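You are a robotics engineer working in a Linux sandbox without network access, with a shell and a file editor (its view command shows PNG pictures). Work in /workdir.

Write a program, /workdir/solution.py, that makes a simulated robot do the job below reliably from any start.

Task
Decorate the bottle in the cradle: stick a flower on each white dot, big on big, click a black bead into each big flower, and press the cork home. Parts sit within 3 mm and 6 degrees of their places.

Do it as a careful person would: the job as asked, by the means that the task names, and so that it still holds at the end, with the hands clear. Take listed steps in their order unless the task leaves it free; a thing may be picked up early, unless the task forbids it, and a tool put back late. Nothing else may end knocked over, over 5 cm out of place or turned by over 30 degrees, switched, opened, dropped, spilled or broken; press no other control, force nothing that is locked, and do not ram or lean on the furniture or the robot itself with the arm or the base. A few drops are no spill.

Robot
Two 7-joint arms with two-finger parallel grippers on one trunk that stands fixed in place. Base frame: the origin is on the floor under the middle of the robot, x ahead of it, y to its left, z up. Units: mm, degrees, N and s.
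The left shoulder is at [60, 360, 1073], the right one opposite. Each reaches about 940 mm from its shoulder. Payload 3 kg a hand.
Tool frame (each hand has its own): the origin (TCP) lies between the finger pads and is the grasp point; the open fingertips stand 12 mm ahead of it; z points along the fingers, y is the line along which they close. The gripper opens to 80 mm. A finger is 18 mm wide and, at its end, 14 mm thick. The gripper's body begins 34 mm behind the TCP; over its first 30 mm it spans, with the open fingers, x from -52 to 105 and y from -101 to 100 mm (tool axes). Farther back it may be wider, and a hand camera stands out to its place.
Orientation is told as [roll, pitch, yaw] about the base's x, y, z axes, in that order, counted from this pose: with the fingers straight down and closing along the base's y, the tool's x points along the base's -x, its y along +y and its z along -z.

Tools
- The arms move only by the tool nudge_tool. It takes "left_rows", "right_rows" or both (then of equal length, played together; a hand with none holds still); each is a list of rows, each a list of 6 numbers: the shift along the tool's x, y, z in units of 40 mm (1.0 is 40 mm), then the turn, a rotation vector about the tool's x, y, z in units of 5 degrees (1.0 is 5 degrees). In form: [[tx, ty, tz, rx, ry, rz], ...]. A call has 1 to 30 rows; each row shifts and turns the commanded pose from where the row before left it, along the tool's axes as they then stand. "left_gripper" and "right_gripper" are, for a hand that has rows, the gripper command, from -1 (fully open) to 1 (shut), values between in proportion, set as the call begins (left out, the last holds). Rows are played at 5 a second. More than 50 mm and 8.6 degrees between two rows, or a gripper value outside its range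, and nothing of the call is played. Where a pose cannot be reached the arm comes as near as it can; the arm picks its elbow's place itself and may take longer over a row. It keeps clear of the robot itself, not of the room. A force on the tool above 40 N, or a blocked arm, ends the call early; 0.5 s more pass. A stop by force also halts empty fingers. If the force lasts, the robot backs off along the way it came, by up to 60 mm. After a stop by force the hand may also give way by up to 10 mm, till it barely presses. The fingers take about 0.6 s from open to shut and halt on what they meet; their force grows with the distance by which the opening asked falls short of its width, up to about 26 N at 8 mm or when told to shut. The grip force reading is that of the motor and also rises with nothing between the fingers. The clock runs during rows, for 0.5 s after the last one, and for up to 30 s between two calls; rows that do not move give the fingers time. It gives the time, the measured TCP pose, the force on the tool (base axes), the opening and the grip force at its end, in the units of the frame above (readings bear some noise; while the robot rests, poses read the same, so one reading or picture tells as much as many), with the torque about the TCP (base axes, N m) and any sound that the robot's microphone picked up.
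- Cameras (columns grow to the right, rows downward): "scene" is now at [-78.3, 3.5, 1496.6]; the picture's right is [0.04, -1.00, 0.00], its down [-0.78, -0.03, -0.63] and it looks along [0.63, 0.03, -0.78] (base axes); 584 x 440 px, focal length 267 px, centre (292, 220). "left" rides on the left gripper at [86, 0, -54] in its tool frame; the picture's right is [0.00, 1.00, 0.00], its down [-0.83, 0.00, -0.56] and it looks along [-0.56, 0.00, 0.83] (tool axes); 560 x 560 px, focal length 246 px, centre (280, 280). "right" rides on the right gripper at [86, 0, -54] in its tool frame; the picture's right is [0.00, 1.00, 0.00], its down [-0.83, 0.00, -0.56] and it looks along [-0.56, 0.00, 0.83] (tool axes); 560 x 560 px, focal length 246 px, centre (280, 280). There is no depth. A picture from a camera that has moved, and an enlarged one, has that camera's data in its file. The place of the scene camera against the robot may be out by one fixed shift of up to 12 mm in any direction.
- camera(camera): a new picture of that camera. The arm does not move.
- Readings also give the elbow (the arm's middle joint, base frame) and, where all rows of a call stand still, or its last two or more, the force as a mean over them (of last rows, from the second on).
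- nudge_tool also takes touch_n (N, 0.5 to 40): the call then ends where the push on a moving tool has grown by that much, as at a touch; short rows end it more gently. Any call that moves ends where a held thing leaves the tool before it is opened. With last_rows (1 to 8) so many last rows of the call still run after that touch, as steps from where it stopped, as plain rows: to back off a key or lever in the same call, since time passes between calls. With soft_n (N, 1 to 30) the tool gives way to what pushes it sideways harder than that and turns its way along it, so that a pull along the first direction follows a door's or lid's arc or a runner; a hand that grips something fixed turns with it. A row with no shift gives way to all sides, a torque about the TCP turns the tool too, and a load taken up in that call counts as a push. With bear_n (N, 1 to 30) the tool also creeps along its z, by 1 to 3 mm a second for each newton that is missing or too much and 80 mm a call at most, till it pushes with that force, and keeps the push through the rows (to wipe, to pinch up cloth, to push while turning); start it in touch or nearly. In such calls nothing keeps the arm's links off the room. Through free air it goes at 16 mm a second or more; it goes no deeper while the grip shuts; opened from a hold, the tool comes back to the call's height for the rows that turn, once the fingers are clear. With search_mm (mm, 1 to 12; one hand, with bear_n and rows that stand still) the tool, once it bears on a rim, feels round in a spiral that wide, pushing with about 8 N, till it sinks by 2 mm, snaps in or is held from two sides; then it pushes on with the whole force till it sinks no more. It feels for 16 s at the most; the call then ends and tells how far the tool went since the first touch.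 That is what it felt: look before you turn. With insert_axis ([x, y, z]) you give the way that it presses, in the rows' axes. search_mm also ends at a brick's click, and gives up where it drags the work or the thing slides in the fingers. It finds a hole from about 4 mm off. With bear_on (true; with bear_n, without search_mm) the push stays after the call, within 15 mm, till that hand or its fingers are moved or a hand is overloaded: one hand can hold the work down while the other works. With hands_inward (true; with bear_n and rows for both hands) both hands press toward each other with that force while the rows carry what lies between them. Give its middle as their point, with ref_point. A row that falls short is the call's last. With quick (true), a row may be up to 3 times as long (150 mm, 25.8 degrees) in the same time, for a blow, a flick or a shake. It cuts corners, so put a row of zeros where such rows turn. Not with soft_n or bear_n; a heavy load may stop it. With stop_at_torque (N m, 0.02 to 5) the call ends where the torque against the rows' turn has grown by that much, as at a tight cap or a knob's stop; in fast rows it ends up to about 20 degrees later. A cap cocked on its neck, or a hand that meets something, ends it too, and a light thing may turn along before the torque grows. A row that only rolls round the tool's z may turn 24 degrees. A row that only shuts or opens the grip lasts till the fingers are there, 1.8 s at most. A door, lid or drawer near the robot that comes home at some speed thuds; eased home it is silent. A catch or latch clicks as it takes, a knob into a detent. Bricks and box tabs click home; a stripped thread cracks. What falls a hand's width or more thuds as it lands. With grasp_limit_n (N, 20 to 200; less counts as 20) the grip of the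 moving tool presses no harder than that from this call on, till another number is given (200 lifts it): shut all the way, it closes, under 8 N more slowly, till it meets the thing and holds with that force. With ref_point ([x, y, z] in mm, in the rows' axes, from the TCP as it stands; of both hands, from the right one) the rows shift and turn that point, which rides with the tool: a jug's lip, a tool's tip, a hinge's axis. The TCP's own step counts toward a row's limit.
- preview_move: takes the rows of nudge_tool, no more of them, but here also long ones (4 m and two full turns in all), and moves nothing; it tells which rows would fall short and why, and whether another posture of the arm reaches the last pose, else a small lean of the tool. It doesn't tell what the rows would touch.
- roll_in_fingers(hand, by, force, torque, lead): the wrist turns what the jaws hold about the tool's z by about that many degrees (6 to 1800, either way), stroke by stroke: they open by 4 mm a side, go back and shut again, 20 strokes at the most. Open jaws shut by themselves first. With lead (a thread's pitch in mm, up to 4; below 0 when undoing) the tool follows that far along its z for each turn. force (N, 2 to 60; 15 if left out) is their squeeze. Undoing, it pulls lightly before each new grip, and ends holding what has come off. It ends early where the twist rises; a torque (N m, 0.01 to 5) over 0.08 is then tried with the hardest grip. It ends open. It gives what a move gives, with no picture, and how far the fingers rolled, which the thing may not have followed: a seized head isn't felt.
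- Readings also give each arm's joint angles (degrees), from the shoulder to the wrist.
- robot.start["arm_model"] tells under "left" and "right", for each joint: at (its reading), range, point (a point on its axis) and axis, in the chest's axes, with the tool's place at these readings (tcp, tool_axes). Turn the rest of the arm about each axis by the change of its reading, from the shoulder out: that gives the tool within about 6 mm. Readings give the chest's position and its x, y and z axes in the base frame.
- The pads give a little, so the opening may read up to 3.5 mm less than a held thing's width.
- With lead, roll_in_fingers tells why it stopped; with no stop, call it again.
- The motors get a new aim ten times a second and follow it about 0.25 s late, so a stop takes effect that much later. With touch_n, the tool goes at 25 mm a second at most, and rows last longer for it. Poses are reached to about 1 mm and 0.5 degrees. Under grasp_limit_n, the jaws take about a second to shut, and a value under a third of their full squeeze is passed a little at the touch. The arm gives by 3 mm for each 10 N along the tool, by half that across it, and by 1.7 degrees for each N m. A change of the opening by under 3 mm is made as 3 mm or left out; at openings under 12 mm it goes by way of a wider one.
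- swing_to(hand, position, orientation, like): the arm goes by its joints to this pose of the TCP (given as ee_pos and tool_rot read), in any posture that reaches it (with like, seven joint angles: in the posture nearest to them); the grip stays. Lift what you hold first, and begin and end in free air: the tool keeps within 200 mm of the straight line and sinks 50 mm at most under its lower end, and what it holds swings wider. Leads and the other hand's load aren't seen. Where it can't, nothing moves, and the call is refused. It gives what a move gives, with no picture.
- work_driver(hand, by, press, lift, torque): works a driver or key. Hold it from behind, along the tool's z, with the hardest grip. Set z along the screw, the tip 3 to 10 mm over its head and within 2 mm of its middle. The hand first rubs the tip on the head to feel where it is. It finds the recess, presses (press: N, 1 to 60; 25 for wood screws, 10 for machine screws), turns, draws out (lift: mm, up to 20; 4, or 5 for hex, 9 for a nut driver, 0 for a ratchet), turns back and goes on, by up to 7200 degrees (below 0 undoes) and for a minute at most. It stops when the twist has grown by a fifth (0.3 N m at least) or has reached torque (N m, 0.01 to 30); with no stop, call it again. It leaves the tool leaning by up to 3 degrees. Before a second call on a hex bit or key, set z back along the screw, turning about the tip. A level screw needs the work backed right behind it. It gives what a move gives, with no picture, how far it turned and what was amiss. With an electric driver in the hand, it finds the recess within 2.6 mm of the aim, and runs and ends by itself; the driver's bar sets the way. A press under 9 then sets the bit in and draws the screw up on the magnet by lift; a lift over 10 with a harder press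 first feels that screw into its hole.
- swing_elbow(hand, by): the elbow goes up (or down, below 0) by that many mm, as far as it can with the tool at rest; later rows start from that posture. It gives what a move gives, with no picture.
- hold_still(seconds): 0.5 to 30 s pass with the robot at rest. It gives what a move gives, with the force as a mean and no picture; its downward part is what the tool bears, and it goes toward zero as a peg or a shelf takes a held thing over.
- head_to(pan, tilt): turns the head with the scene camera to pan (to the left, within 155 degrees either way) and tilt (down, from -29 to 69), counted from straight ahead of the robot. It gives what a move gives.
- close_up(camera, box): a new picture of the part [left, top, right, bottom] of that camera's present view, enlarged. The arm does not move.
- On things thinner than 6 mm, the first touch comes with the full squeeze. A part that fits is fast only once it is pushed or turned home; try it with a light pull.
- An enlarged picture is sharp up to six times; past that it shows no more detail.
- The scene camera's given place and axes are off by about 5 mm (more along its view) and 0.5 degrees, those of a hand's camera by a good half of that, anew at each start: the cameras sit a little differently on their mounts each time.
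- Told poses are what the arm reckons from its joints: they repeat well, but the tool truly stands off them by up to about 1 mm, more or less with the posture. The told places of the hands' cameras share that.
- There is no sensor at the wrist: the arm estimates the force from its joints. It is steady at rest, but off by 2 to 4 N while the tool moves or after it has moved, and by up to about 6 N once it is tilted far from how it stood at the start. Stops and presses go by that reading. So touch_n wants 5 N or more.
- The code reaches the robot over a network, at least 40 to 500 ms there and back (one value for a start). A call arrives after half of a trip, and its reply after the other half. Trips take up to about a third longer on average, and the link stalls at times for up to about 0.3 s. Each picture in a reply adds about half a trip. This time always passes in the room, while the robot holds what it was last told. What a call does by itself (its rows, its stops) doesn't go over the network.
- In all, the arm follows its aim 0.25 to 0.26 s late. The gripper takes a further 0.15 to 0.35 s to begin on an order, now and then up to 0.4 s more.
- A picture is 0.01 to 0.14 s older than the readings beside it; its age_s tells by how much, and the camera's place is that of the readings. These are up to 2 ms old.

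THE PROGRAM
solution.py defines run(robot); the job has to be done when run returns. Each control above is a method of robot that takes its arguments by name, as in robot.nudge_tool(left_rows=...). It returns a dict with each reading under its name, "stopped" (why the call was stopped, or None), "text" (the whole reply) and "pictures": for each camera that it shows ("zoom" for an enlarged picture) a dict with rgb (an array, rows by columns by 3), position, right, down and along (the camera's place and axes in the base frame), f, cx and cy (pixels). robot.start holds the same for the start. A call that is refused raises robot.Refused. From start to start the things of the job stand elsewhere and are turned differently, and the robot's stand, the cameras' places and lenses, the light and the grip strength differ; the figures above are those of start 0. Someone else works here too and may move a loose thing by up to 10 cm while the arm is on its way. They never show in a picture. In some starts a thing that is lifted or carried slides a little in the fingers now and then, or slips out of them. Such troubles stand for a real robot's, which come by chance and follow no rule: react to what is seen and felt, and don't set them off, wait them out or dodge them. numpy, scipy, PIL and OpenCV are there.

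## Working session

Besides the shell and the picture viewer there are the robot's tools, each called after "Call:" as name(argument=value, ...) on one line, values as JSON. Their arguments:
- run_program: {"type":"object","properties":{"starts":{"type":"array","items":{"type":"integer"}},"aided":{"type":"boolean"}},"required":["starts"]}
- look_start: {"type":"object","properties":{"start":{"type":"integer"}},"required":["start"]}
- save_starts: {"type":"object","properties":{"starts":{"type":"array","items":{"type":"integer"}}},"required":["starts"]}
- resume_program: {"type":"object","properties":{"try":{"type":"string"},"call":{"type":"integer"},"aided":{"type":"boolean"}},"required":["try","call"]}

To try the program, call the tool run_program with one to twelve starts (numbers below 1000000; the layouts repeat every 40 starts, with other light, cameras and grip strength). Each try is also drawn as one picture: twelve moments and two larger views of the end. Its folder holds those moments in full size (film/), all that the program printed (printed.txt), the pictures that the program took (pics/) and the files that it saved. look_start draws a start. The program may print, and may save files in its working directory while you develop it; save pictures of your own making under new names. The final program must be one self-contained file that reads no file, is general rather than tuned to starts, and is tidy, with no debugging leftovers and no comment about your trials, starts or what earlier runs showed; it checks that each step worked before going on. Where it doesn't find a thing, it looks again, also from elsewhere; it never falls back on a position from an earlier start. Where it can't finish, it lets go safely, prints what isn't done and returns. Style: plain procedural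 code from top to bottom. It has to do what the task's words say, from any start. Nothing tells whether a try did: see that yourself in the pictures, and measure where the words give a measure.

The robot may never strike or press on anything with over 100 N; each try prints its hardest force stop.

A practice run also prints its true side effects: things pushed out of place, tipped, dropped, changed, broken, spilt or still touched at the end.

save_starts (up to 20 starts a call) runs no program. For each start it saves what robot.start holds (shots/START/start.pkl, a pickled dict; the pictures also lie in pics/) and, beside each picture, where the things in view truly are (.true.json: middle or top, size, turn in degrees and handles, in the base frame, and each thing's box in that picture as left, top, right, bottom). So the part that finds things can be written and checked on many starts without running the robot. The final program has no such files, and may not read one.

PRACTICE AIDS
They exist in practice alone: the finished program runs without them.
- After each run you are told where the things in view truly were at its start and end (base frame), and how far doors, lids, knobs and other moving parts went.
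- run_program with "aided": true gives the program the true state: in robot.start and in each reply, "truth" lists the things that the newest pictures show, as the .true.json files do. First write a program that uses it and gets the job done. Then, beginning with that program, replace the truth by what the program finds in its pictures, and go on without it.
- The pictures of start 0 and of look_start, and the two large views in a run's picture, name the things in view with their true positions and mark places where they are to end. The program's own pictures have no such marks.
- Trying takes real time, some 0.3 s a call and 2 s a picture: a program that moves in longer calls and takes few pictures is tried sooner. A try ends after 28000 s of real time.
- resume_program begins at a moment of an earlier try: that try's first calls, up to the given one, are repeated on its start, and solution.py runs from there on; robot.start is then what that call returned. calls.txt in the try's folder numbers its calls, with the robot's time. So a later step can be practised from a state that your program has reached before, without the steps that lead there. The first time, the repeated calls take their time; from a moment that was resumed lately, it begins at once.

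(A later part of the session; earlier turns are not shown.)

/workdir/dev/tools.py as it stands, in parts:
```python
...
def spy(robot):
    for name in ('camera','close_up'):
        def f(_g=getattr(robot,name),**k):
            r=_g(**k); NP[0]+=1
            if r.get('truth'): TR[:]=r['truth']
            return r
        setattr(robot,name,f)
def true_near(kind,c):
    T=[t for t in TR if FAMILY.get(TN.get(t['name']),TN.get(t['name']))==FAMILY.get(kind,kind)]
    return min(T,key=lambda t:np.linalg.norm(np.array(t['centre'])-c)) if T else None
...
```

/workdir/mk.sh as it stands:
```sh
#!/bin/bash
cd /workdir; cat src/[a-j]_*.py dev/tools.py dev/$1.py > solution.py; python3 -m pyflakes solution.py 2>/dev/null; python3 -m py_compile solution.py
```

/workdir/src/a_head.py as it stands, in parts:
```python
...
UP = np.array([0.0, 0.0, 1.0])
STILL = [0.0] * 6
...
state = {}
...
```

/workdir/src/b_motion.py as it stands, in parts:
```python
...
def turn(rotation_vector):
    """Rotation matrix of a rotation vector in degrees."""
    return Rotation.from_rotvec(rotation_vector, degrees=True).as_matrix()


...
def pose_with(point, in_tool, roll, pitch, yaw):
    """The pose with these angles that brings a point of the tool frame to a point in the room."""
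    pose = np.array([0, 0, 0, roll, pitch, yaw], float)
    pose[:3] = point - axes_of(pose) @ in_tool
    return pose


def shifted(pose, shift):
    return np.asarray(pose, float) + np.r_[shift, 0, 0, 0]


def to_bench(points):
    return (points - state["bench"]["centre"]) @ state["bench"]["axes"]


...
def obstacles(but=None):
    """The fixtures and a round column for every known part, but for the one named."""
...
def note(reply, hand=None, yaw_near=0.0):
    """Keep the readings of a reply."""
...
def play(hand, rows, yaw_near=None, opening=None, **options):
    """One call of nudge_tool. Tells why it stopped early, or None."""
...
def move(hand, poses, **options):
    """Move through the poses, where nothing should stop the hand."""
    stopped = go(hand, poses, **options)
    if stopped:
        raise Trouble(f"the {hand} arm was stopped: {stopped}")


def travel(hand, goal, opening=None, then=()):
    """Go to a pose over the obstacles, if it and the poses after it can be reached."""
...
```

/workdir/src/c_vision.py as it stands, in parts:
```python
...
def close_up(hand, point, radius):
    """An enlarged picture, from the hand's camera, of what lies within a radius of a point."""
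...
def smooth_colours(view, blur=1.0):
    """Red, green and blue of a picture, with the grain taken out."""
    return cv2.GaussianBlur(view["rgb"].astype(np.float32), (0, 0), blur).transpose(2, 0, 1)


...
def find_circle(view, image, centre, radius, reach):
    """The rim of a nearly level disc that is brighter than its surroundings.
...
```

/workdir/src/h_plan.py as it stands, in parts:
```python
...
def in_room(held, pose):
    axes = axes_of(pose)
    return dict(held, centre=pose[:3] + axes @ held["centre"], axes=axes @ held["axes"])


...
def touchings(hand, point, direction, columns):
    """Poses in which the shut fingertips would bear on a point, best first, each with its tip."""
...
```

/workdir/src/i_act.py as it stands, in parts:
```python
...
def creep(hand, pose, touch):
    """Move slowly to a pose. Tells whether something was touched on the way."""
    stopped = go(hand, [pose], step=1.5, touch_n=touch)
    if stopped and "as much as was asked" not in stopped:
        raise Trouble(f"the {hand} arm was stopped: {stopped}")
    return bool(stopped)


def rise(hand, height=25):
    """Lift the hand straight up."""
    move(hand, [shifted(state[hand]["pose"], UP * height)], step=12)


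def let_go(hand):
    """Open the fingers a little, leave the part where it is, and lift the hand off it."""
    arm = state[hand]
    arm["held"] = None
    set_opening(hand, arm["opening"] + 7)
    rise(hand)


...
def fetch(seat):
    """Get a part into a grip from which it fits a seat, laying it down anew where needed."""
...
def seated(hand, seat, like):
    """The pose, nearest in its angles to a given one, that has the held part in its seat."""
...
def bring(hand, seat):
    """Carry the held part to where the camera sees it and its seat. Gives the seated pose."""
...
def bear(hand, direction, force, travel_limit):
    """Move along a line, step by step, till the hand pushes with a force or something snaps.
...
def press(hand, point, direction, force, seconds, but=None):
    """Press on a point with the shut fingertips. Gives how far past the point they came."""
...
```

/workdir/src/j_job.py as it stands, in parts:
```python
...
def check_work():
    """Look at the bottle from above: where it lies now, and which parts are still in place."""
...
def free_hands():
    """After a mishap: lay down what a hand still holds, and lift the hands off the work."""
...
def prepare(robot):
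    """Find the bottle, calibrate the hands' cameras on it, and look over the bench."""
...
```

```bash
cd /workdir; cat > dev/ex14.py <<'E'
def rel(hand,seat):
    close_up(hand,seat['centre'],60)
    f=true_near('small',seat['centre']); b=true_near('bottle',seat['centre'])
    return np.array(f['centre']),((np.array(f['centre'])-b['centre'])@turn(UP*(b['yaw']-90)))[:2]
def shove(hand,seat,d,far):
    arm=state[hand]
    c,r0=rel(hand,seat); c[2]=seat['centre'][2]
    yaw=np.degrees(np.arctan2(d[1],d[0]))
    yaw+=180*round((arm['pose'][5]-yaw)/180)
    pose=pose_with(c-d*21+UP*2.5,np.array([0,0,12.]),0,0,yaw)
    travel(hand,shifted(pose,UP*25),0,[pose])
    move(hand,[pose],step=6); f0=arm['force']
    move(hand,[shifted(pose,d*(3.5+far))],step=1.5)
    f=-(arm['force']-f0)@d
    move(hand,[pose],step=4); rise(hand,25)
    c,r1=rel(hand,seat)
    return c,r0,r1,f
def put(seat,dv,grip_force):
    hand=fetch(seat); arm=state[hand]
    pose=bring(hand,seat)
    view = close_up(hand, seat["centre"], 20)
    dot=find_circle(view, smooth_colours(view)[0], seat["centre"], seat["radius"], 5)[0]
    dot=dot+state['bench']['axes'][:,1]*dv*np.sign(to_bench(dot)[1])
    pose=seated(hand,dict(seat,centre=dot),pose)
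    move(hand,[shifted(pose,UP*20),shifted(pose,UP*9)],step=8)
    move(hand,[shifted(pose,UP*4)],step=3)
    arm['idle force']=arm['force']
    creep(hand,shifted(pose,-4*UP),6)
    if grip_force:
        bear(hand,-UP,grip_force,10); note(state['robot'].hold_still(seconds=3)); bear(hand,-UP,5,10)
    f=in_room(arm['held'],arm['pose'])
    let_go(hand)
    seat['part']=dict(f,centre=np.r_[f['centre'][:2],dot[2]+4.5])
    return hand
def trials(robot,order):
    smalls=state['seats'][3:6]
    smalls.sort(key=lambda s:to_bench(s['centre'])[0])   # back edge, front edge, middle
    OUT=[]; u,v=state['bench']['axes'].T[:2]; n=0
    for t in order:
        seat=smalls[t['k']]; side=np.sign(to_bench(seat['centre'])[1])
        if seat['part']: continue
        try:
            hand=put(seat,t.get('dv',0),t.get('grip',0)); arm=state[hand]
            _,r=rel(hand,seat)
            top=seat['part']['centre']+UP*4.5; d=-turn(u*-t.get('tilt',0)*side)@UP
            if t.get('F'): press(hand,top,d,t['F'],t.get('s',3),seat['part'])
            if t.get('own'):
                pose=touchings(hand,top,d,obstacles(seat['part']))[0][0]
                travel(hand,shifted(pose,-14*d),0,[pose]); move(hand,[shifted(pose,-1*d)],step=3); f0=arm['force']
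                play(hand,[STILL]*30,bear_n=t['own']); t['got']=(arm['force']-f0).round().tolist()
                move(hand,[shifted(arm['pose'],-14*d)],step=4); move(hand,[shifted(pose,-14*d)],step=8)
            c,r0,r1,f=shove(hand,seat,u,4.5)
            stuck=r1[0]-r0[0]<2
            OUT.append('%s put%s pressed%s shoved%s f%.0f %s'%(str(t).replace("'",''),r.round(1),r0.round(1),r1.round(1),f,'STUCK' if stuck else 'loose'))
            print(OUT[-1])
            if not stuck or t.get('pull'):
                state['loose'].append(dict(seat['part'],centre=c,sure=9)); seat['part']=None
            check_work()
        except Trouble as e:
            OUT.append('%s %s'%(t,e)); seat['part']=None; free_hands(); check_work()
    print(' '*1000); print('\n'.join(OUT))
ORDERS=[[dict(k=2,grip=22,pull=1),dict(k=2,F=20,pull=1),dict(k=0,grip=22),dict(k=0,F=36),dict(k=1,F=36),dict(k=1,own=20)],
        [dict(k=0,F=20,tilt=5),dict(k=0,F=20,tilt=-4),dict(k=0,F=20,dv=-2),dict(k=1,F=20,tilt=5),dict(k=1,F=20,tilt=-4),dict(k=1,F=20,dv=-2)],
        [dict(k=2,F=8),dict(k=2,F=14),dict(k=2,F=20),dict(k=0,F=20,s=20),dict(k=0,own=25),dict(k=1,own=12)],
        [dict(k=0,F=20,dv=2),dict(k=0,F=30,tilt=8),dict(k=1,F=20,dv=2),dict(k=1,F=30,tilt=8),dict(k=2,F=25,dv=2),dict(k=2,F=25,tilt=5)]]
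def run(robot):
    spy(robot); prepare(robot)
    x=state['bench']['centre'][0]
    trials(robot,ORDERS[int(np.argmin(np.abs(np.array([560,666,630,700])-x)))])
E
./mk.sh ex14
```

```text
(no output)
```

Call:
run_program(starts=[0,3,4,24], aided=true)

```text
start 0: the program ran to its end; ended at 542 s after 334 calls; force stops 0; side effects: none; picture: runs/026_start0/film.png
truly, at the start (base frame, mm): big resin flower middle [434.0, 65.0, 773.0], turned -110.0 degrees; big resin flower middle [834.0, -210.0, 764.0], turned -100.0 degrees; big resin flower middle [586.0, -82.0, 773.0], turned 13.0 degrees; small resin flower middle [520.0, 219.0, 773.0], turned -60.0 degrees; small resin flower middle [628.0, -184.0, 773.0], turned 162.0 degrees; small resin flower middle [747.0, -103.0, 775.0], turned 62.0 degrees; centre bead middle [475.0, 232.0, 775.0], turned -119.0 degrees; centre bead middle [486.0, -60.0, 775.0], turned 107.0 degrees; bottle cork middle [408.0, 234.0, 785.0], turned -134.0 degrees; fan vanes middle [715.0, 474.0, 959.0], turned to 0.0 degrees (shut 0.0, open 180.0); stem-painted bottle middle [560.0, 76.0, 791.0], turned 45.0 degrees; test card middle [537.0, 340.0, 760.0], turned -40.0 degrees; flower project board middle [559.0, 36.0, 776.0], turned -45.0 degrees; banding wheel plate middle [785.0, 304.0, 809.0], turned to -0.0 degrees (shut 0.0, open 180.0); money plant middle [860.0, 74.0, 842.0], turned -45.0 degrees; banding wheel middle [785.0, 304.0, 777.0], turned -45.0 degrees
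truly, at the end (base frame, mm): big resin flower middle [435.0, 65.0, 773.0], turned -110.0 degrees; big resin flower middle [834.0, -210.0, 764.0], turned -100.0 degrees; big resin flower middle [587.0, -83.0, 773.0], turned 13.0 degrees; small resin flower middle [521.0, 219.0, 773.0], turned -60.0 degrees; small resin flower middle [629.0, -184.0, 773.0], turned 162.0 degrees; small resin flower middle [593.0, 5.0, 817.0], turned 45.0 degrees; centre bead middle [322.0, 73.0, 766.0], turned 138.0 degrees; centre bead middle [476.0, 232.0, 775.0], turned -119.0 degrees; centre bead middle [487.0, -61.0, 775.0], turned 114.0 degrees; bottle cork middle [410.0, 234.0, 785.0], turned -135.0 degrees; stem-painted bottle middle [561.0, 74.0, 791.0], turned 45.0 degrees; flower project board middle [560.0, 35.0, 776.0], turned -45.0 degrees; money plant middle [860.0, 74.0, 842.0], turned -45.0 degrees; plant jar middle [841.0, 74.0, 804.0], turned -45.0 degrees; test card middle [537.0, 340.0, 760.0], turned -40.0 degrees; banding wheel plate middle [785.0, 304.0, 809.0], turned to -0.0 degrees (shut 0.0, open 180.0)
truly, parts that move: fan vanes turns from 0 (shut) to 180 (open) degrees: 0 at the start, 0 to 0 on the way, 0 at the end; banding wheel plate turns from 0 (shut) to 180 (open) degrees: -0 at the start, -0 to -0 on the way, -0 at the end; ink pad lid turns from 0 (shut) to 150 (open) degrees: -0 at the start, -0 to -0 on the way, -0 at the end
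] False
     push 0.2 [589.5   8.7 834.5] [-5.6  4.4 24.7] False
     push 0.3 [589.6   8.6 834.4] [-5.   5.5 30.1] False
     push 0.3 [589.6   8.6 834.4] [-5.8  4.5 33.8] False
     push 0.4 [589.6   8.6 834.3] [-4.1  4.5 35.4] False
{k: 1, F: 36} put[ 66.5 -25.5] pressed[ 66.5 -25.5] shoved[ 70.7 -25.5] f1 loose
  check p61 [ 2.1 -1.4  0. ] yaw 0.0 misfit 0.57
   TRUE bottle [0.1 0.3 0.5] tilt 90 yaw 45.0
  fit p63 small [ 73 -27  28] tilt 1 m 0.81 err [ 0.1 -0.   1.1] tt 0
  plan right [593   5 826   0   0 -10] op 23 cost 3.6 c [0.  0.5 8.5]
  hover p64 small [ 73 -26  27] tilt 0 m 0.86 err [0.7 0.4 0.1] tt 0
   at grip [0.1 0.2 0.1 0.2 0.1 0. ]
  held p65 small [ 88 -14  49] tilt 0 m 0.81 err [ 1.1 -0.  -0.3] tt 1 c [-0.1 -0.1  8.2] d [-0.2 -0.1 -0.3] dang 0.2
{k: 1, own: 20, got: [-7.0, -3.0, 21.0]} put[ 65.8 -26.2] pressed[ 66.5 -25.5] shoved[ 71.4 -26.2] f-0 loose
  check p70 [ 2.2 -0.5  0. ] yaw 0.0 misfit 0.57
   TRUE bottle [ 0.3 -0.4  0.7] tilt 90 yaw 45.0
                                                                                                                                                                                                                                                                                                                                                                                                                                                                                                                                                                                                                                                                                                                                                                                                                                                                                                                                                                                                                                        
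{k: 2, grip: 22, pull: 1} put[78.5  7.8] pressed[78.5  7.8] shoved[82.7  7.8] f-1 loose
{k: 2, F: 20, pull: 1} put[78.5  7.8] pressed[78.5  7.8] shoved[82.7  7.8] f-2 loose
{k: 0, grip: 22} put[46.  26.2] pressed[46.  26.2] shoved[50.2 26.2] f0 loose
{k: 0, F: 36} put[46.  26.2] pressed[44.5 27.6] shoved[48.8 27.6] f0 loose
{k: 1, F: 36} put[ 66.5 -25.5] pressed[ 66.5 -25.5] shoved[ 70.7 -25.5] f1 loose
{k: 1, own: 20, got: [-7.0, -3.0, 21.0]} put[ 65.8 -26.2] pressed[ 66.5 -25.5] shoved[ 71.4 -26.2] f-0 loose

start 3: the program ran to its end; ended at 419 s after 304 calls; force stops 0; side effects: none; picture: runs/026_start3/film.png
truly, at the start (base frame, mm): big resin flower middle [627.0, -200.0, 773.0], turned 169.0 degrees; big resin flower middle [763.0, -122.0, 773.0], turned 127.0 degrees; big resin flower middle [800.0, -155.0, 775.0], turned -22.0 degrees; small resin flower middle [590.0, -178.0, 764.0], turned 106.0 degrees; small resin flower middle [604.0, -138.0, 773.0], turned -61.0 degrees; small resin flower middle [718.0, -252.0, 773.0], turned 176.0 degrees; centre bead middle [600.0, 116.0, 775.0], turned -83.0 degrees; centre bead middle [472.0, 85.0, 775.0], turned -130.0 degrees; centre bead middle [460.0, 141.0, 775.0], turned 122.0 degrees; bottle cork middle [515.0, 128.0, 785.0], turned -134.0 degrees; flower project board middle [665.0, -70.0, 776.0], turned -45.0 degrees; test card middle [643.0, 234.0, 760.0], turned -40.0 degrees; stem-painted bottle middle [666.0, -30.0, 791.0], turned 45.0 degrees; fan vanes middle [821.0, 368.0, 959.0], turned to 0.0 degrees (shut 0.0, open 180.0)
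truly, at the end (base frame, mm): big resin flower middle [629.0, -200.0, 773.0], turned 169.0 degrees; big resin flower middle [764.0, -123.0, 773.0], turned 127.0 degrees; big resin flower middle [801.0, -155.0, 775.0], turned -22.0 degrees; small resin flower middle [719.0, -46.0, 817.0], turned 108.0 degrees; small resin flower middle [570.0, -76.0, 773.0], turned -77.0 degrees; small resin flower middle [702.0, -97.0, 817.0], turned 173.0 degrees; centre bead middle [604.0, 113.0, 775.0], turned -28.0 degrees; centre bead middle [473.0, 81.0, 775.0], turned -101.0 degrees; centre bead middle [458.0, 140.0, 775.0], turned -172.0 degrees; bottle cork middle [516.0, 128.0, 785.0], turned -135.0 degrees; stem-painted bottle middle [669.0, -30.0, 791.0], turned 45.0 degrees; flower project board middle [666.0, -71.0, 776.0], turned -45.0 degrees; money plant middle [967.0, -32.0, 842.0], turned -45.0 degrees; plant jar middle [947.0, -32.0, 804.0], turned -45.0 degrees; test card middle [643.0, 234.0, 760.0], turned -40.0 degrees; banding wheel plate middle [891.0, 198.0, 809.0], turned to -0.0 degrees (shut 0.0, open 180.0)
truly, parts that move: fan vanes turns from 0 (shut) to 180 (open) degrees: 0 at the start, 0 to 0 on the way, 0 at the end; ink pad lid turns from 0 (shut) to 150 (open) degrees: -0 at the start, -0 to -0 on the way, -0 at the end; banding wheel plate turns from 0 (shut) to 180 (open) degrees: -0 at the start, -0 to -0 on the way, -0 at the end
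]
  fit p59 small [ 74 -25  27] tilt 4 m 0.82 err [0.2 0.1 0.5] tt 0
  plan left [ 703 -100  827    0   -5  -23] op 23 cost 4.3 c [3.4 0.5 9.3]
  hover p60 small [ 74 -25  26] tilt 0 m 0.84 err [ 0.5 -0.7 -0.1] tt 0
   at grip [-0.4  0.4  0.1  0.   0.2 -0. ]
  held p61 small [ 90 -18  48] tilt 1 m 0.82 err [ 0.2 -0.3 -1. ] tt 0 c [ 2.9 -0.2  9.6] d [ 0.  -0.2  0.1] dang 0.5
   press pose [698.8 -94.3 834.5   0.   -0.  -24. ]
     push 0.0 [699.2 -94.3 834.6] [ 1.2 -0.9  2.2] False
     push 0.1 [699.2 -94.3 834.5] [-0.6  0.2  6.4] False
     push 0.2 [699.2 -94.4 834.4] [-3.   1.7 11.4] False
     push 0.2 [699.2 -94.4 834.4] [-5.   3.1 16.3] False
     push 0.3 [699.1 -94.5 834.3] [-4.6  4.1 18.3] False
{k: 1, F: 20, dv: -2} put[ 65.8 -24.7] pressed[ 66.5 -24. ] shoved[ 70.7 -24. ] f1 loose
  check p66 [2.2 2.1 0. ] yaw -0.2 misfit 0.51
   TRUE bottle [ 0.3 -0.   0.5] tilt 90 yaw 45.0
   seat p66 small [49 26 26] tilt 0 m 0.70 err [ 0.1 -0.1  0. ] tt 0 off [-0.2 -2.4  4.5]
                                                                                                                                                                                                                                                                                                                                                                                                                                                                                                                                                                                                                                                                                                                                                                                                                                                                                                                                                                                                                                        
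{'k': 0, 'F': 20, 'tilt': 5} the small flower is no longer where it was
{k: 0, F: 20, tilt: -4} put[46.7 28.3] pressed[44.5 27.6] shoved[48.8 27.6] f1 loose
{k: 0, F: 20, dv: -2} put[45.3 24. ] pressed[46.7 24. ] shoved[46.  24.7] f9 STUCK
{k: 1, F: 20, tilt: 5} put[ 66.5 -25.5] pressed[ 66.5 -24. ] shoved[ 72.1 -24. ] f0 loose
{k: 1, F: 20, tilt: -4} put[ 65.8 -26.2] pressed[ 65.8 -26.2] shoved[ 71.4 -26.2] f0 loose
{k: 1, F: 20, dv: -2} put[ 65.8 -24.7] pressed[ 66.5 -24. ] shoved[ 70.7 -24. ] f1 loose

start 4: the program ran to its end; ended at 481 s after 326 calls; force stops 0; side effects: none; picture: runs/026_start4/film.png
truly, at the start (base frame, mm): big resin flower middle [718.0, -107.0, 774.0], turned -85.0 degrees; big resin flower middle [900.0, -261.0, 764.0], turned -56.0 degrees; big resin flower middle [702.0, -224.0, 774.0], turned 49.0 degrees; small resin flower middle [583.0, -81.0, 773.0], turned -54.0 degrees; small resin flower middle [805.0, -63.0, 773.0], turned -108.0 degrees; small resin flower middle [617.0, -225.0, 764.0], turned 79.0 degrees; centre bead middle [509.0, 214.0, 775.0], turned 24.0 degrees; centre bead middle [652.0, -256.0, 766.0], turned 79.0 degrees; bottle cork middle [479.0, 163.0, 785.0], turned -135.0 degrees; stem-painted bottle middle [631.0, 5.0, 791.0], turned 45.0 degrees; test card middle [608.0, 269.0, 760.0], turned -40.0 degrees; flower project board middle [629.0, -35.0, 776.0], turned -45.0 degrees; fan vanes middle [786.0, 403.0, 959.0], turned to 0.0 degrees (shut 0.0, open 180.0); banding wheel plate middle [856.0, 233.0, 809.0], turned to -0.0 degrees (shut 0.0, open 180.0); money plant middle [931.0, 3.0, 842.0], turned -45.0 degrees; banding wheel middle [856.0, 233.0, 777.0], turned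 -45.0 degrees
truly, at the end (base frame, mm): big resin flower middle [719.0, -108.0, 774.0], turned -85.0 degrees; big resin flower middle [900.0, -261.0, 764.0], turned -56.0 degrees; big resin flower middle [703.0, -225.0, 774.0], turned 49.0 degrees; small resin flower middle [584.0, -81.0, 773.0], turned -54.0 degrees; small resin flower middle [665.0, -64.0, 817.0], turned -107.0 degrees; small resin flower middle [617.0, -225.0, 764.0], turned 79.0 degrees; centre bead middle [514.0, 212.0, 775.0], turned -12.0 degrees; centre bead middle [652.0, -256.0, 766.0], turned 79.0 degrees; bottle cork middle [481.0, 162.0, 785.0], turned -135.0 degrees; stem-painted bottle middle [633.0, 4.0, 791.0], turned 45.0 degrees; flower project board middle [631.0, -36.0, 776.0], turned -45.0 degrees; money plant middle [931.0, 3.0, 842.0], turned -45.0 degrees; plant jar middle [911.0, 3.0, 804.0], turned -45.0 degrees; test card middle [608.0, 269.0, 760.0], turned -40.0 degrees; banding wheel plate middle [856.0, 233.0, 809.0], turned to -0.0 degrees (shut 0.0, open 180.0); banding wheel middle [856.0, 233.0, 777.0], turned -45.0 degrees
truly, parts that move: fan vanes turns from 0 (shut) to 180 (open) degrees: 0 at the start, 0 to 0 on the way, 0 at the end; banding wheel plate turns from 0 (shut) to 180 (open) degrees: -0 at the start, -0 to -0 on the way, -0 at the end; ink pad lid turns from 0 (shut) to 150 (open) degrees: -0 at the start, -0 to -0 on the way, -0 at the end
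hover p55 small [53 26 26] tilt 0 m 0.85 err [ 0.5  0.5 -0.4] tt 0
   at grip [-0.   0.4  0.1  0.1  0.1  0. ]
  held p56 small [46 48 49] tilt 2 m 0.78 err [ 0.9 -0.1 -1.2] tt 0 c [-0.   0.1  8.5] d [-0.3  0.1 -0.4] dang 1.5
{k: 0, own: 25, got: [2.0, 1.0, 24.0]} put[46.7 25.5] pressed[47.4 24.7] shoved[51.6 24.7] f1 loose
  check p61 [ 2.8 -0.2  0. ] yaw 0.1 misfit 0.79
   TRUE bottle [0.2 0.7 0.7] tilt 90 yaw 45.0
  fit p63 small [55 25 27] tilt 1 m 0.82 err [-0.2 -0.3  0.7] tt 0
  plan left [687 -16 826   0   0 -17] op 23 cost 3.9 c [-0.   0.5  8.5]
  hover p64 small [55 25 26] tilt 0 m 0.75 err [ 0.2 -0.2 -0.5] tt 0
   at grip [-0.3  0.2 -0.2 -0.1  0.   0. ]
  held p65 small [ 89 -16  48] tilt 1 m 0.82 err [ 0.7  0.1 -1. ] tt 1 c [-0.   0.3  8.8] d [0.3 0.3 0.4] dang 0.8
{k: 1, own: 12, got: [0.0, 1.0, 12.0]} put[ 66.5 -25.5] pressed[ 66.5 -25.5] shoved[ 70.7 -25.5] f0 loose
  check p70 [1.8 0.5 0. ] yaw 0.4 misfit 0.30
   TRUE bottle [1.1 0.3 0.2] tilt 90 yaw 45.0
                                                                                                                                                                                                                                                                                                                                                                                                                                                                                                                                                                                                                                                                                                                                                                                                                                                                                                                                                                                                                                        
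{k: 2, F: 8} put[79.2  8.5] pressed[79.2  8.5] shoved[81.3  7.8] f6 loose
{k: 2, F: 14} put[77.8  7.1] pressed[78.5  7.8] shoved[82.7  7.8] f-1 loose
{k: 2, F: 20} put[77.1  6.4] pressed[78.5  6.4] shoved[82.   5.7] f-0 loose
{k: 0, F: 20, s: 20} put[47.4 24.7] pressed[45.3 25.5] shoved[49.5 25.5] f-0 loose
{k: 0, own: 25, got: [2.0, 1.0, 24.0]} put[46.7 25.5] pressed[47.4 24.7] shoved[51.6 24.7] f1 loose
{k: 1, own: 12, got: [0.0, 1.0, 12.0]} put[ 66.5 -25.5] pressed[ 66.5 -25.5] shoved[ 70.7 -25.5] f0 loose

start 24: the program ran to its end; ended at 424 s after 461 calls; force stops 0; side effects: none; picture: runs/026_start24/film.png
truly, at the start (base frame, mm): big resin flower middle [633.0, -155.0, 764.0], turned -21.0 degrees; big resin flower middle [583.0, 41.0, 774.0], turned -173.0 degrees; big resin flower middle [759.0, -91.0, 773.0], turned 60.0 degrees; small resin flower middle [587.0, 136.0, 773.0], turned -96.0 degrees; small resin flower middle [695.0, 75.0, 773.0], turned -150.0 degrees; small resin flower middle [712.0, -203.0, 764.0], turned 95.0 degrees; centre bead middle [562.0, 222.0, 775.0], turned -149.0 degrees; centre bead middle [710.0, 387.0, 775.0], turned -125.0 degrees; centre bead middle [543.0, 230.0, 768.0], turned 129.0 degrees; bottle cork middle [704.0, 426.0, 785.0], turned -180.0 degrees; stem-painted bottle middle [700.0, 207.0, 791.0], turned 0.0 degrees; flower project board middle [670.0, 180.0, 776.0], turned -90.0 degrees; test card middle [870.0, 410.0, 760.0], turned -85.0 degrees
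truly, at the end (base frame, mm): big resin flower middle [633.0, -155.0, 764.0], turned -21.0 degrees; big resin flower middle [583.0, 41.0, 774.0], turned -173.0 degrees; big resin flower middle [759.0, -91.0, 773.0], turned 60.0 degrees; small resin flower middle [596.0, 139.0, 773.0], turned -16.0 degrees; small resin flower middle [834.0, 123.0, 764.0], turned 25.0 degrees; small resin flower middle [709.0, 124.0, 817.0], turned 83.0 degrees; centre bead middle [562.0, 221.0, 775.0], turned -99.0 degrees; centre bead middle [710.0, 386.0, 775.0], turned -74.0 degrees; centre bead middle [543.0, 230.0, 768.0], turned 129.0 degrees; bottle cork middle [704.0, 426.0, 785.0], turned -180.0 degrees; stem-painted bottle middle [700.0, 206.0, 791.0], turned 0.0 degrees; flower project board middle [670.0, 180.0, 776.0], turned -90.0 degrees; test card middle [870.0, 410.0, 760.0], turned -85.0 degrees; money plant middle [911.0, -6.0, 842.0], turned -90.0 degrees; plant jar middle [897.0, 7.0, 804.0], turned -90.0 degrees; banding wheel plate middle [1020.0, 210.0, 809.0], turned to -0.0 degrees (shut 0.0, open 180.0)
truly, parts that move: banding wheel plate turns from 0 (shut) to 180 (open) degrees: -0 at the start, -0 to -0 on the way, -0 at the end; fan vanes turns from 0 (shut) to 180 (open) degrees: 0 at the start, 0 to 0 on the way, 0 at the end
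.3] tilt 90 yaw 0.0
  fit p49 small [281 -80 -15] tilt 1 m 0.92 err [0.  0.4 0.8] tt 0
  plan left [622 -71 784   0   0  -4] op 23 cost 4.3 c [-0.  -0.5  8.4]
  hover p50 small [280 -79 -16] tilt 0 m 0.90 err [ 0.3 -0.5 -0.1] tt 0
   at grip [-0.2 -0.4  0.3 -0.3  0.2 -0.2]
  held p51 small [87 29 49] tilt 0 m 0.80 err [ 0.7  0.2 -0. ] tt 1 c [ 0.1 -0.1  9. ] d [ 0.3 -0.1  0.3] dang 0.3
   press pose [7.102e+02 1.275e+02 8.349e+02 0.000e+00 5.000e+00 7.000e-01]
     push 0.0 [710.3 127.7 835.4] [ 0.2  0.2 -0.4] False
     push 0.2 [710.5 127.5 835.2] [-2.   0.8  4.9] False
     push 0.3 [710.6 127.4 835.1] [-2.5  1.7  9.9] False
     push 0.4 [710.7 127.4 835. ] [-2.1  1.  14.5] False
     push 0.5 [710.8 127.3 834.9] [-4.5  1.9 19.9] False
     push 0.5 [710.8 127.3 834.9] [-3.   1.9 21.2] False
     push 0.6 [710.8 127.4 834.8] [-1.7  2.1 24. ] False
{k: 2, F: 25, tilt: 5} put[79.  8.] pressed[78.  8.] shoved[82.  9.] f-0 loose
  check p56 [0.5 0.7 0. ] yaw -0.0 misfit 0.32
   TRUE bottle [ 1.1 -0.7  0.1] tilt 90 yaw 0.0
                                                                                                                                                                                                                                                                                                                                                                                                                                                                                                                                                                                                                                                                                                                                                                                                                                                                                                                                                                                                                                        
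{'k': 0, 'F': 20, 'dv': 2} the fingertips met nothing to press on
{k: 0, F: 30, tilt: 8} put[47. 28.] pressed[48. 26.] shoved[53. 26.] f1 loose
{'k': 1, 'F': 20, 'dv': 2} the fingertips met nothing to press on
{'k': 1, 'F': 30, 'tilt': 8} the right hand cannot bring the small flower to its place
{'k': 2, 'F': 25, 'dv': 2} the right hand cannot bring the small flower to its place
{k: 2, F: 25, tilt: 5} put[79.  8.] pressed[78.  8.] shoved[82.  9.] f-0 loose
```

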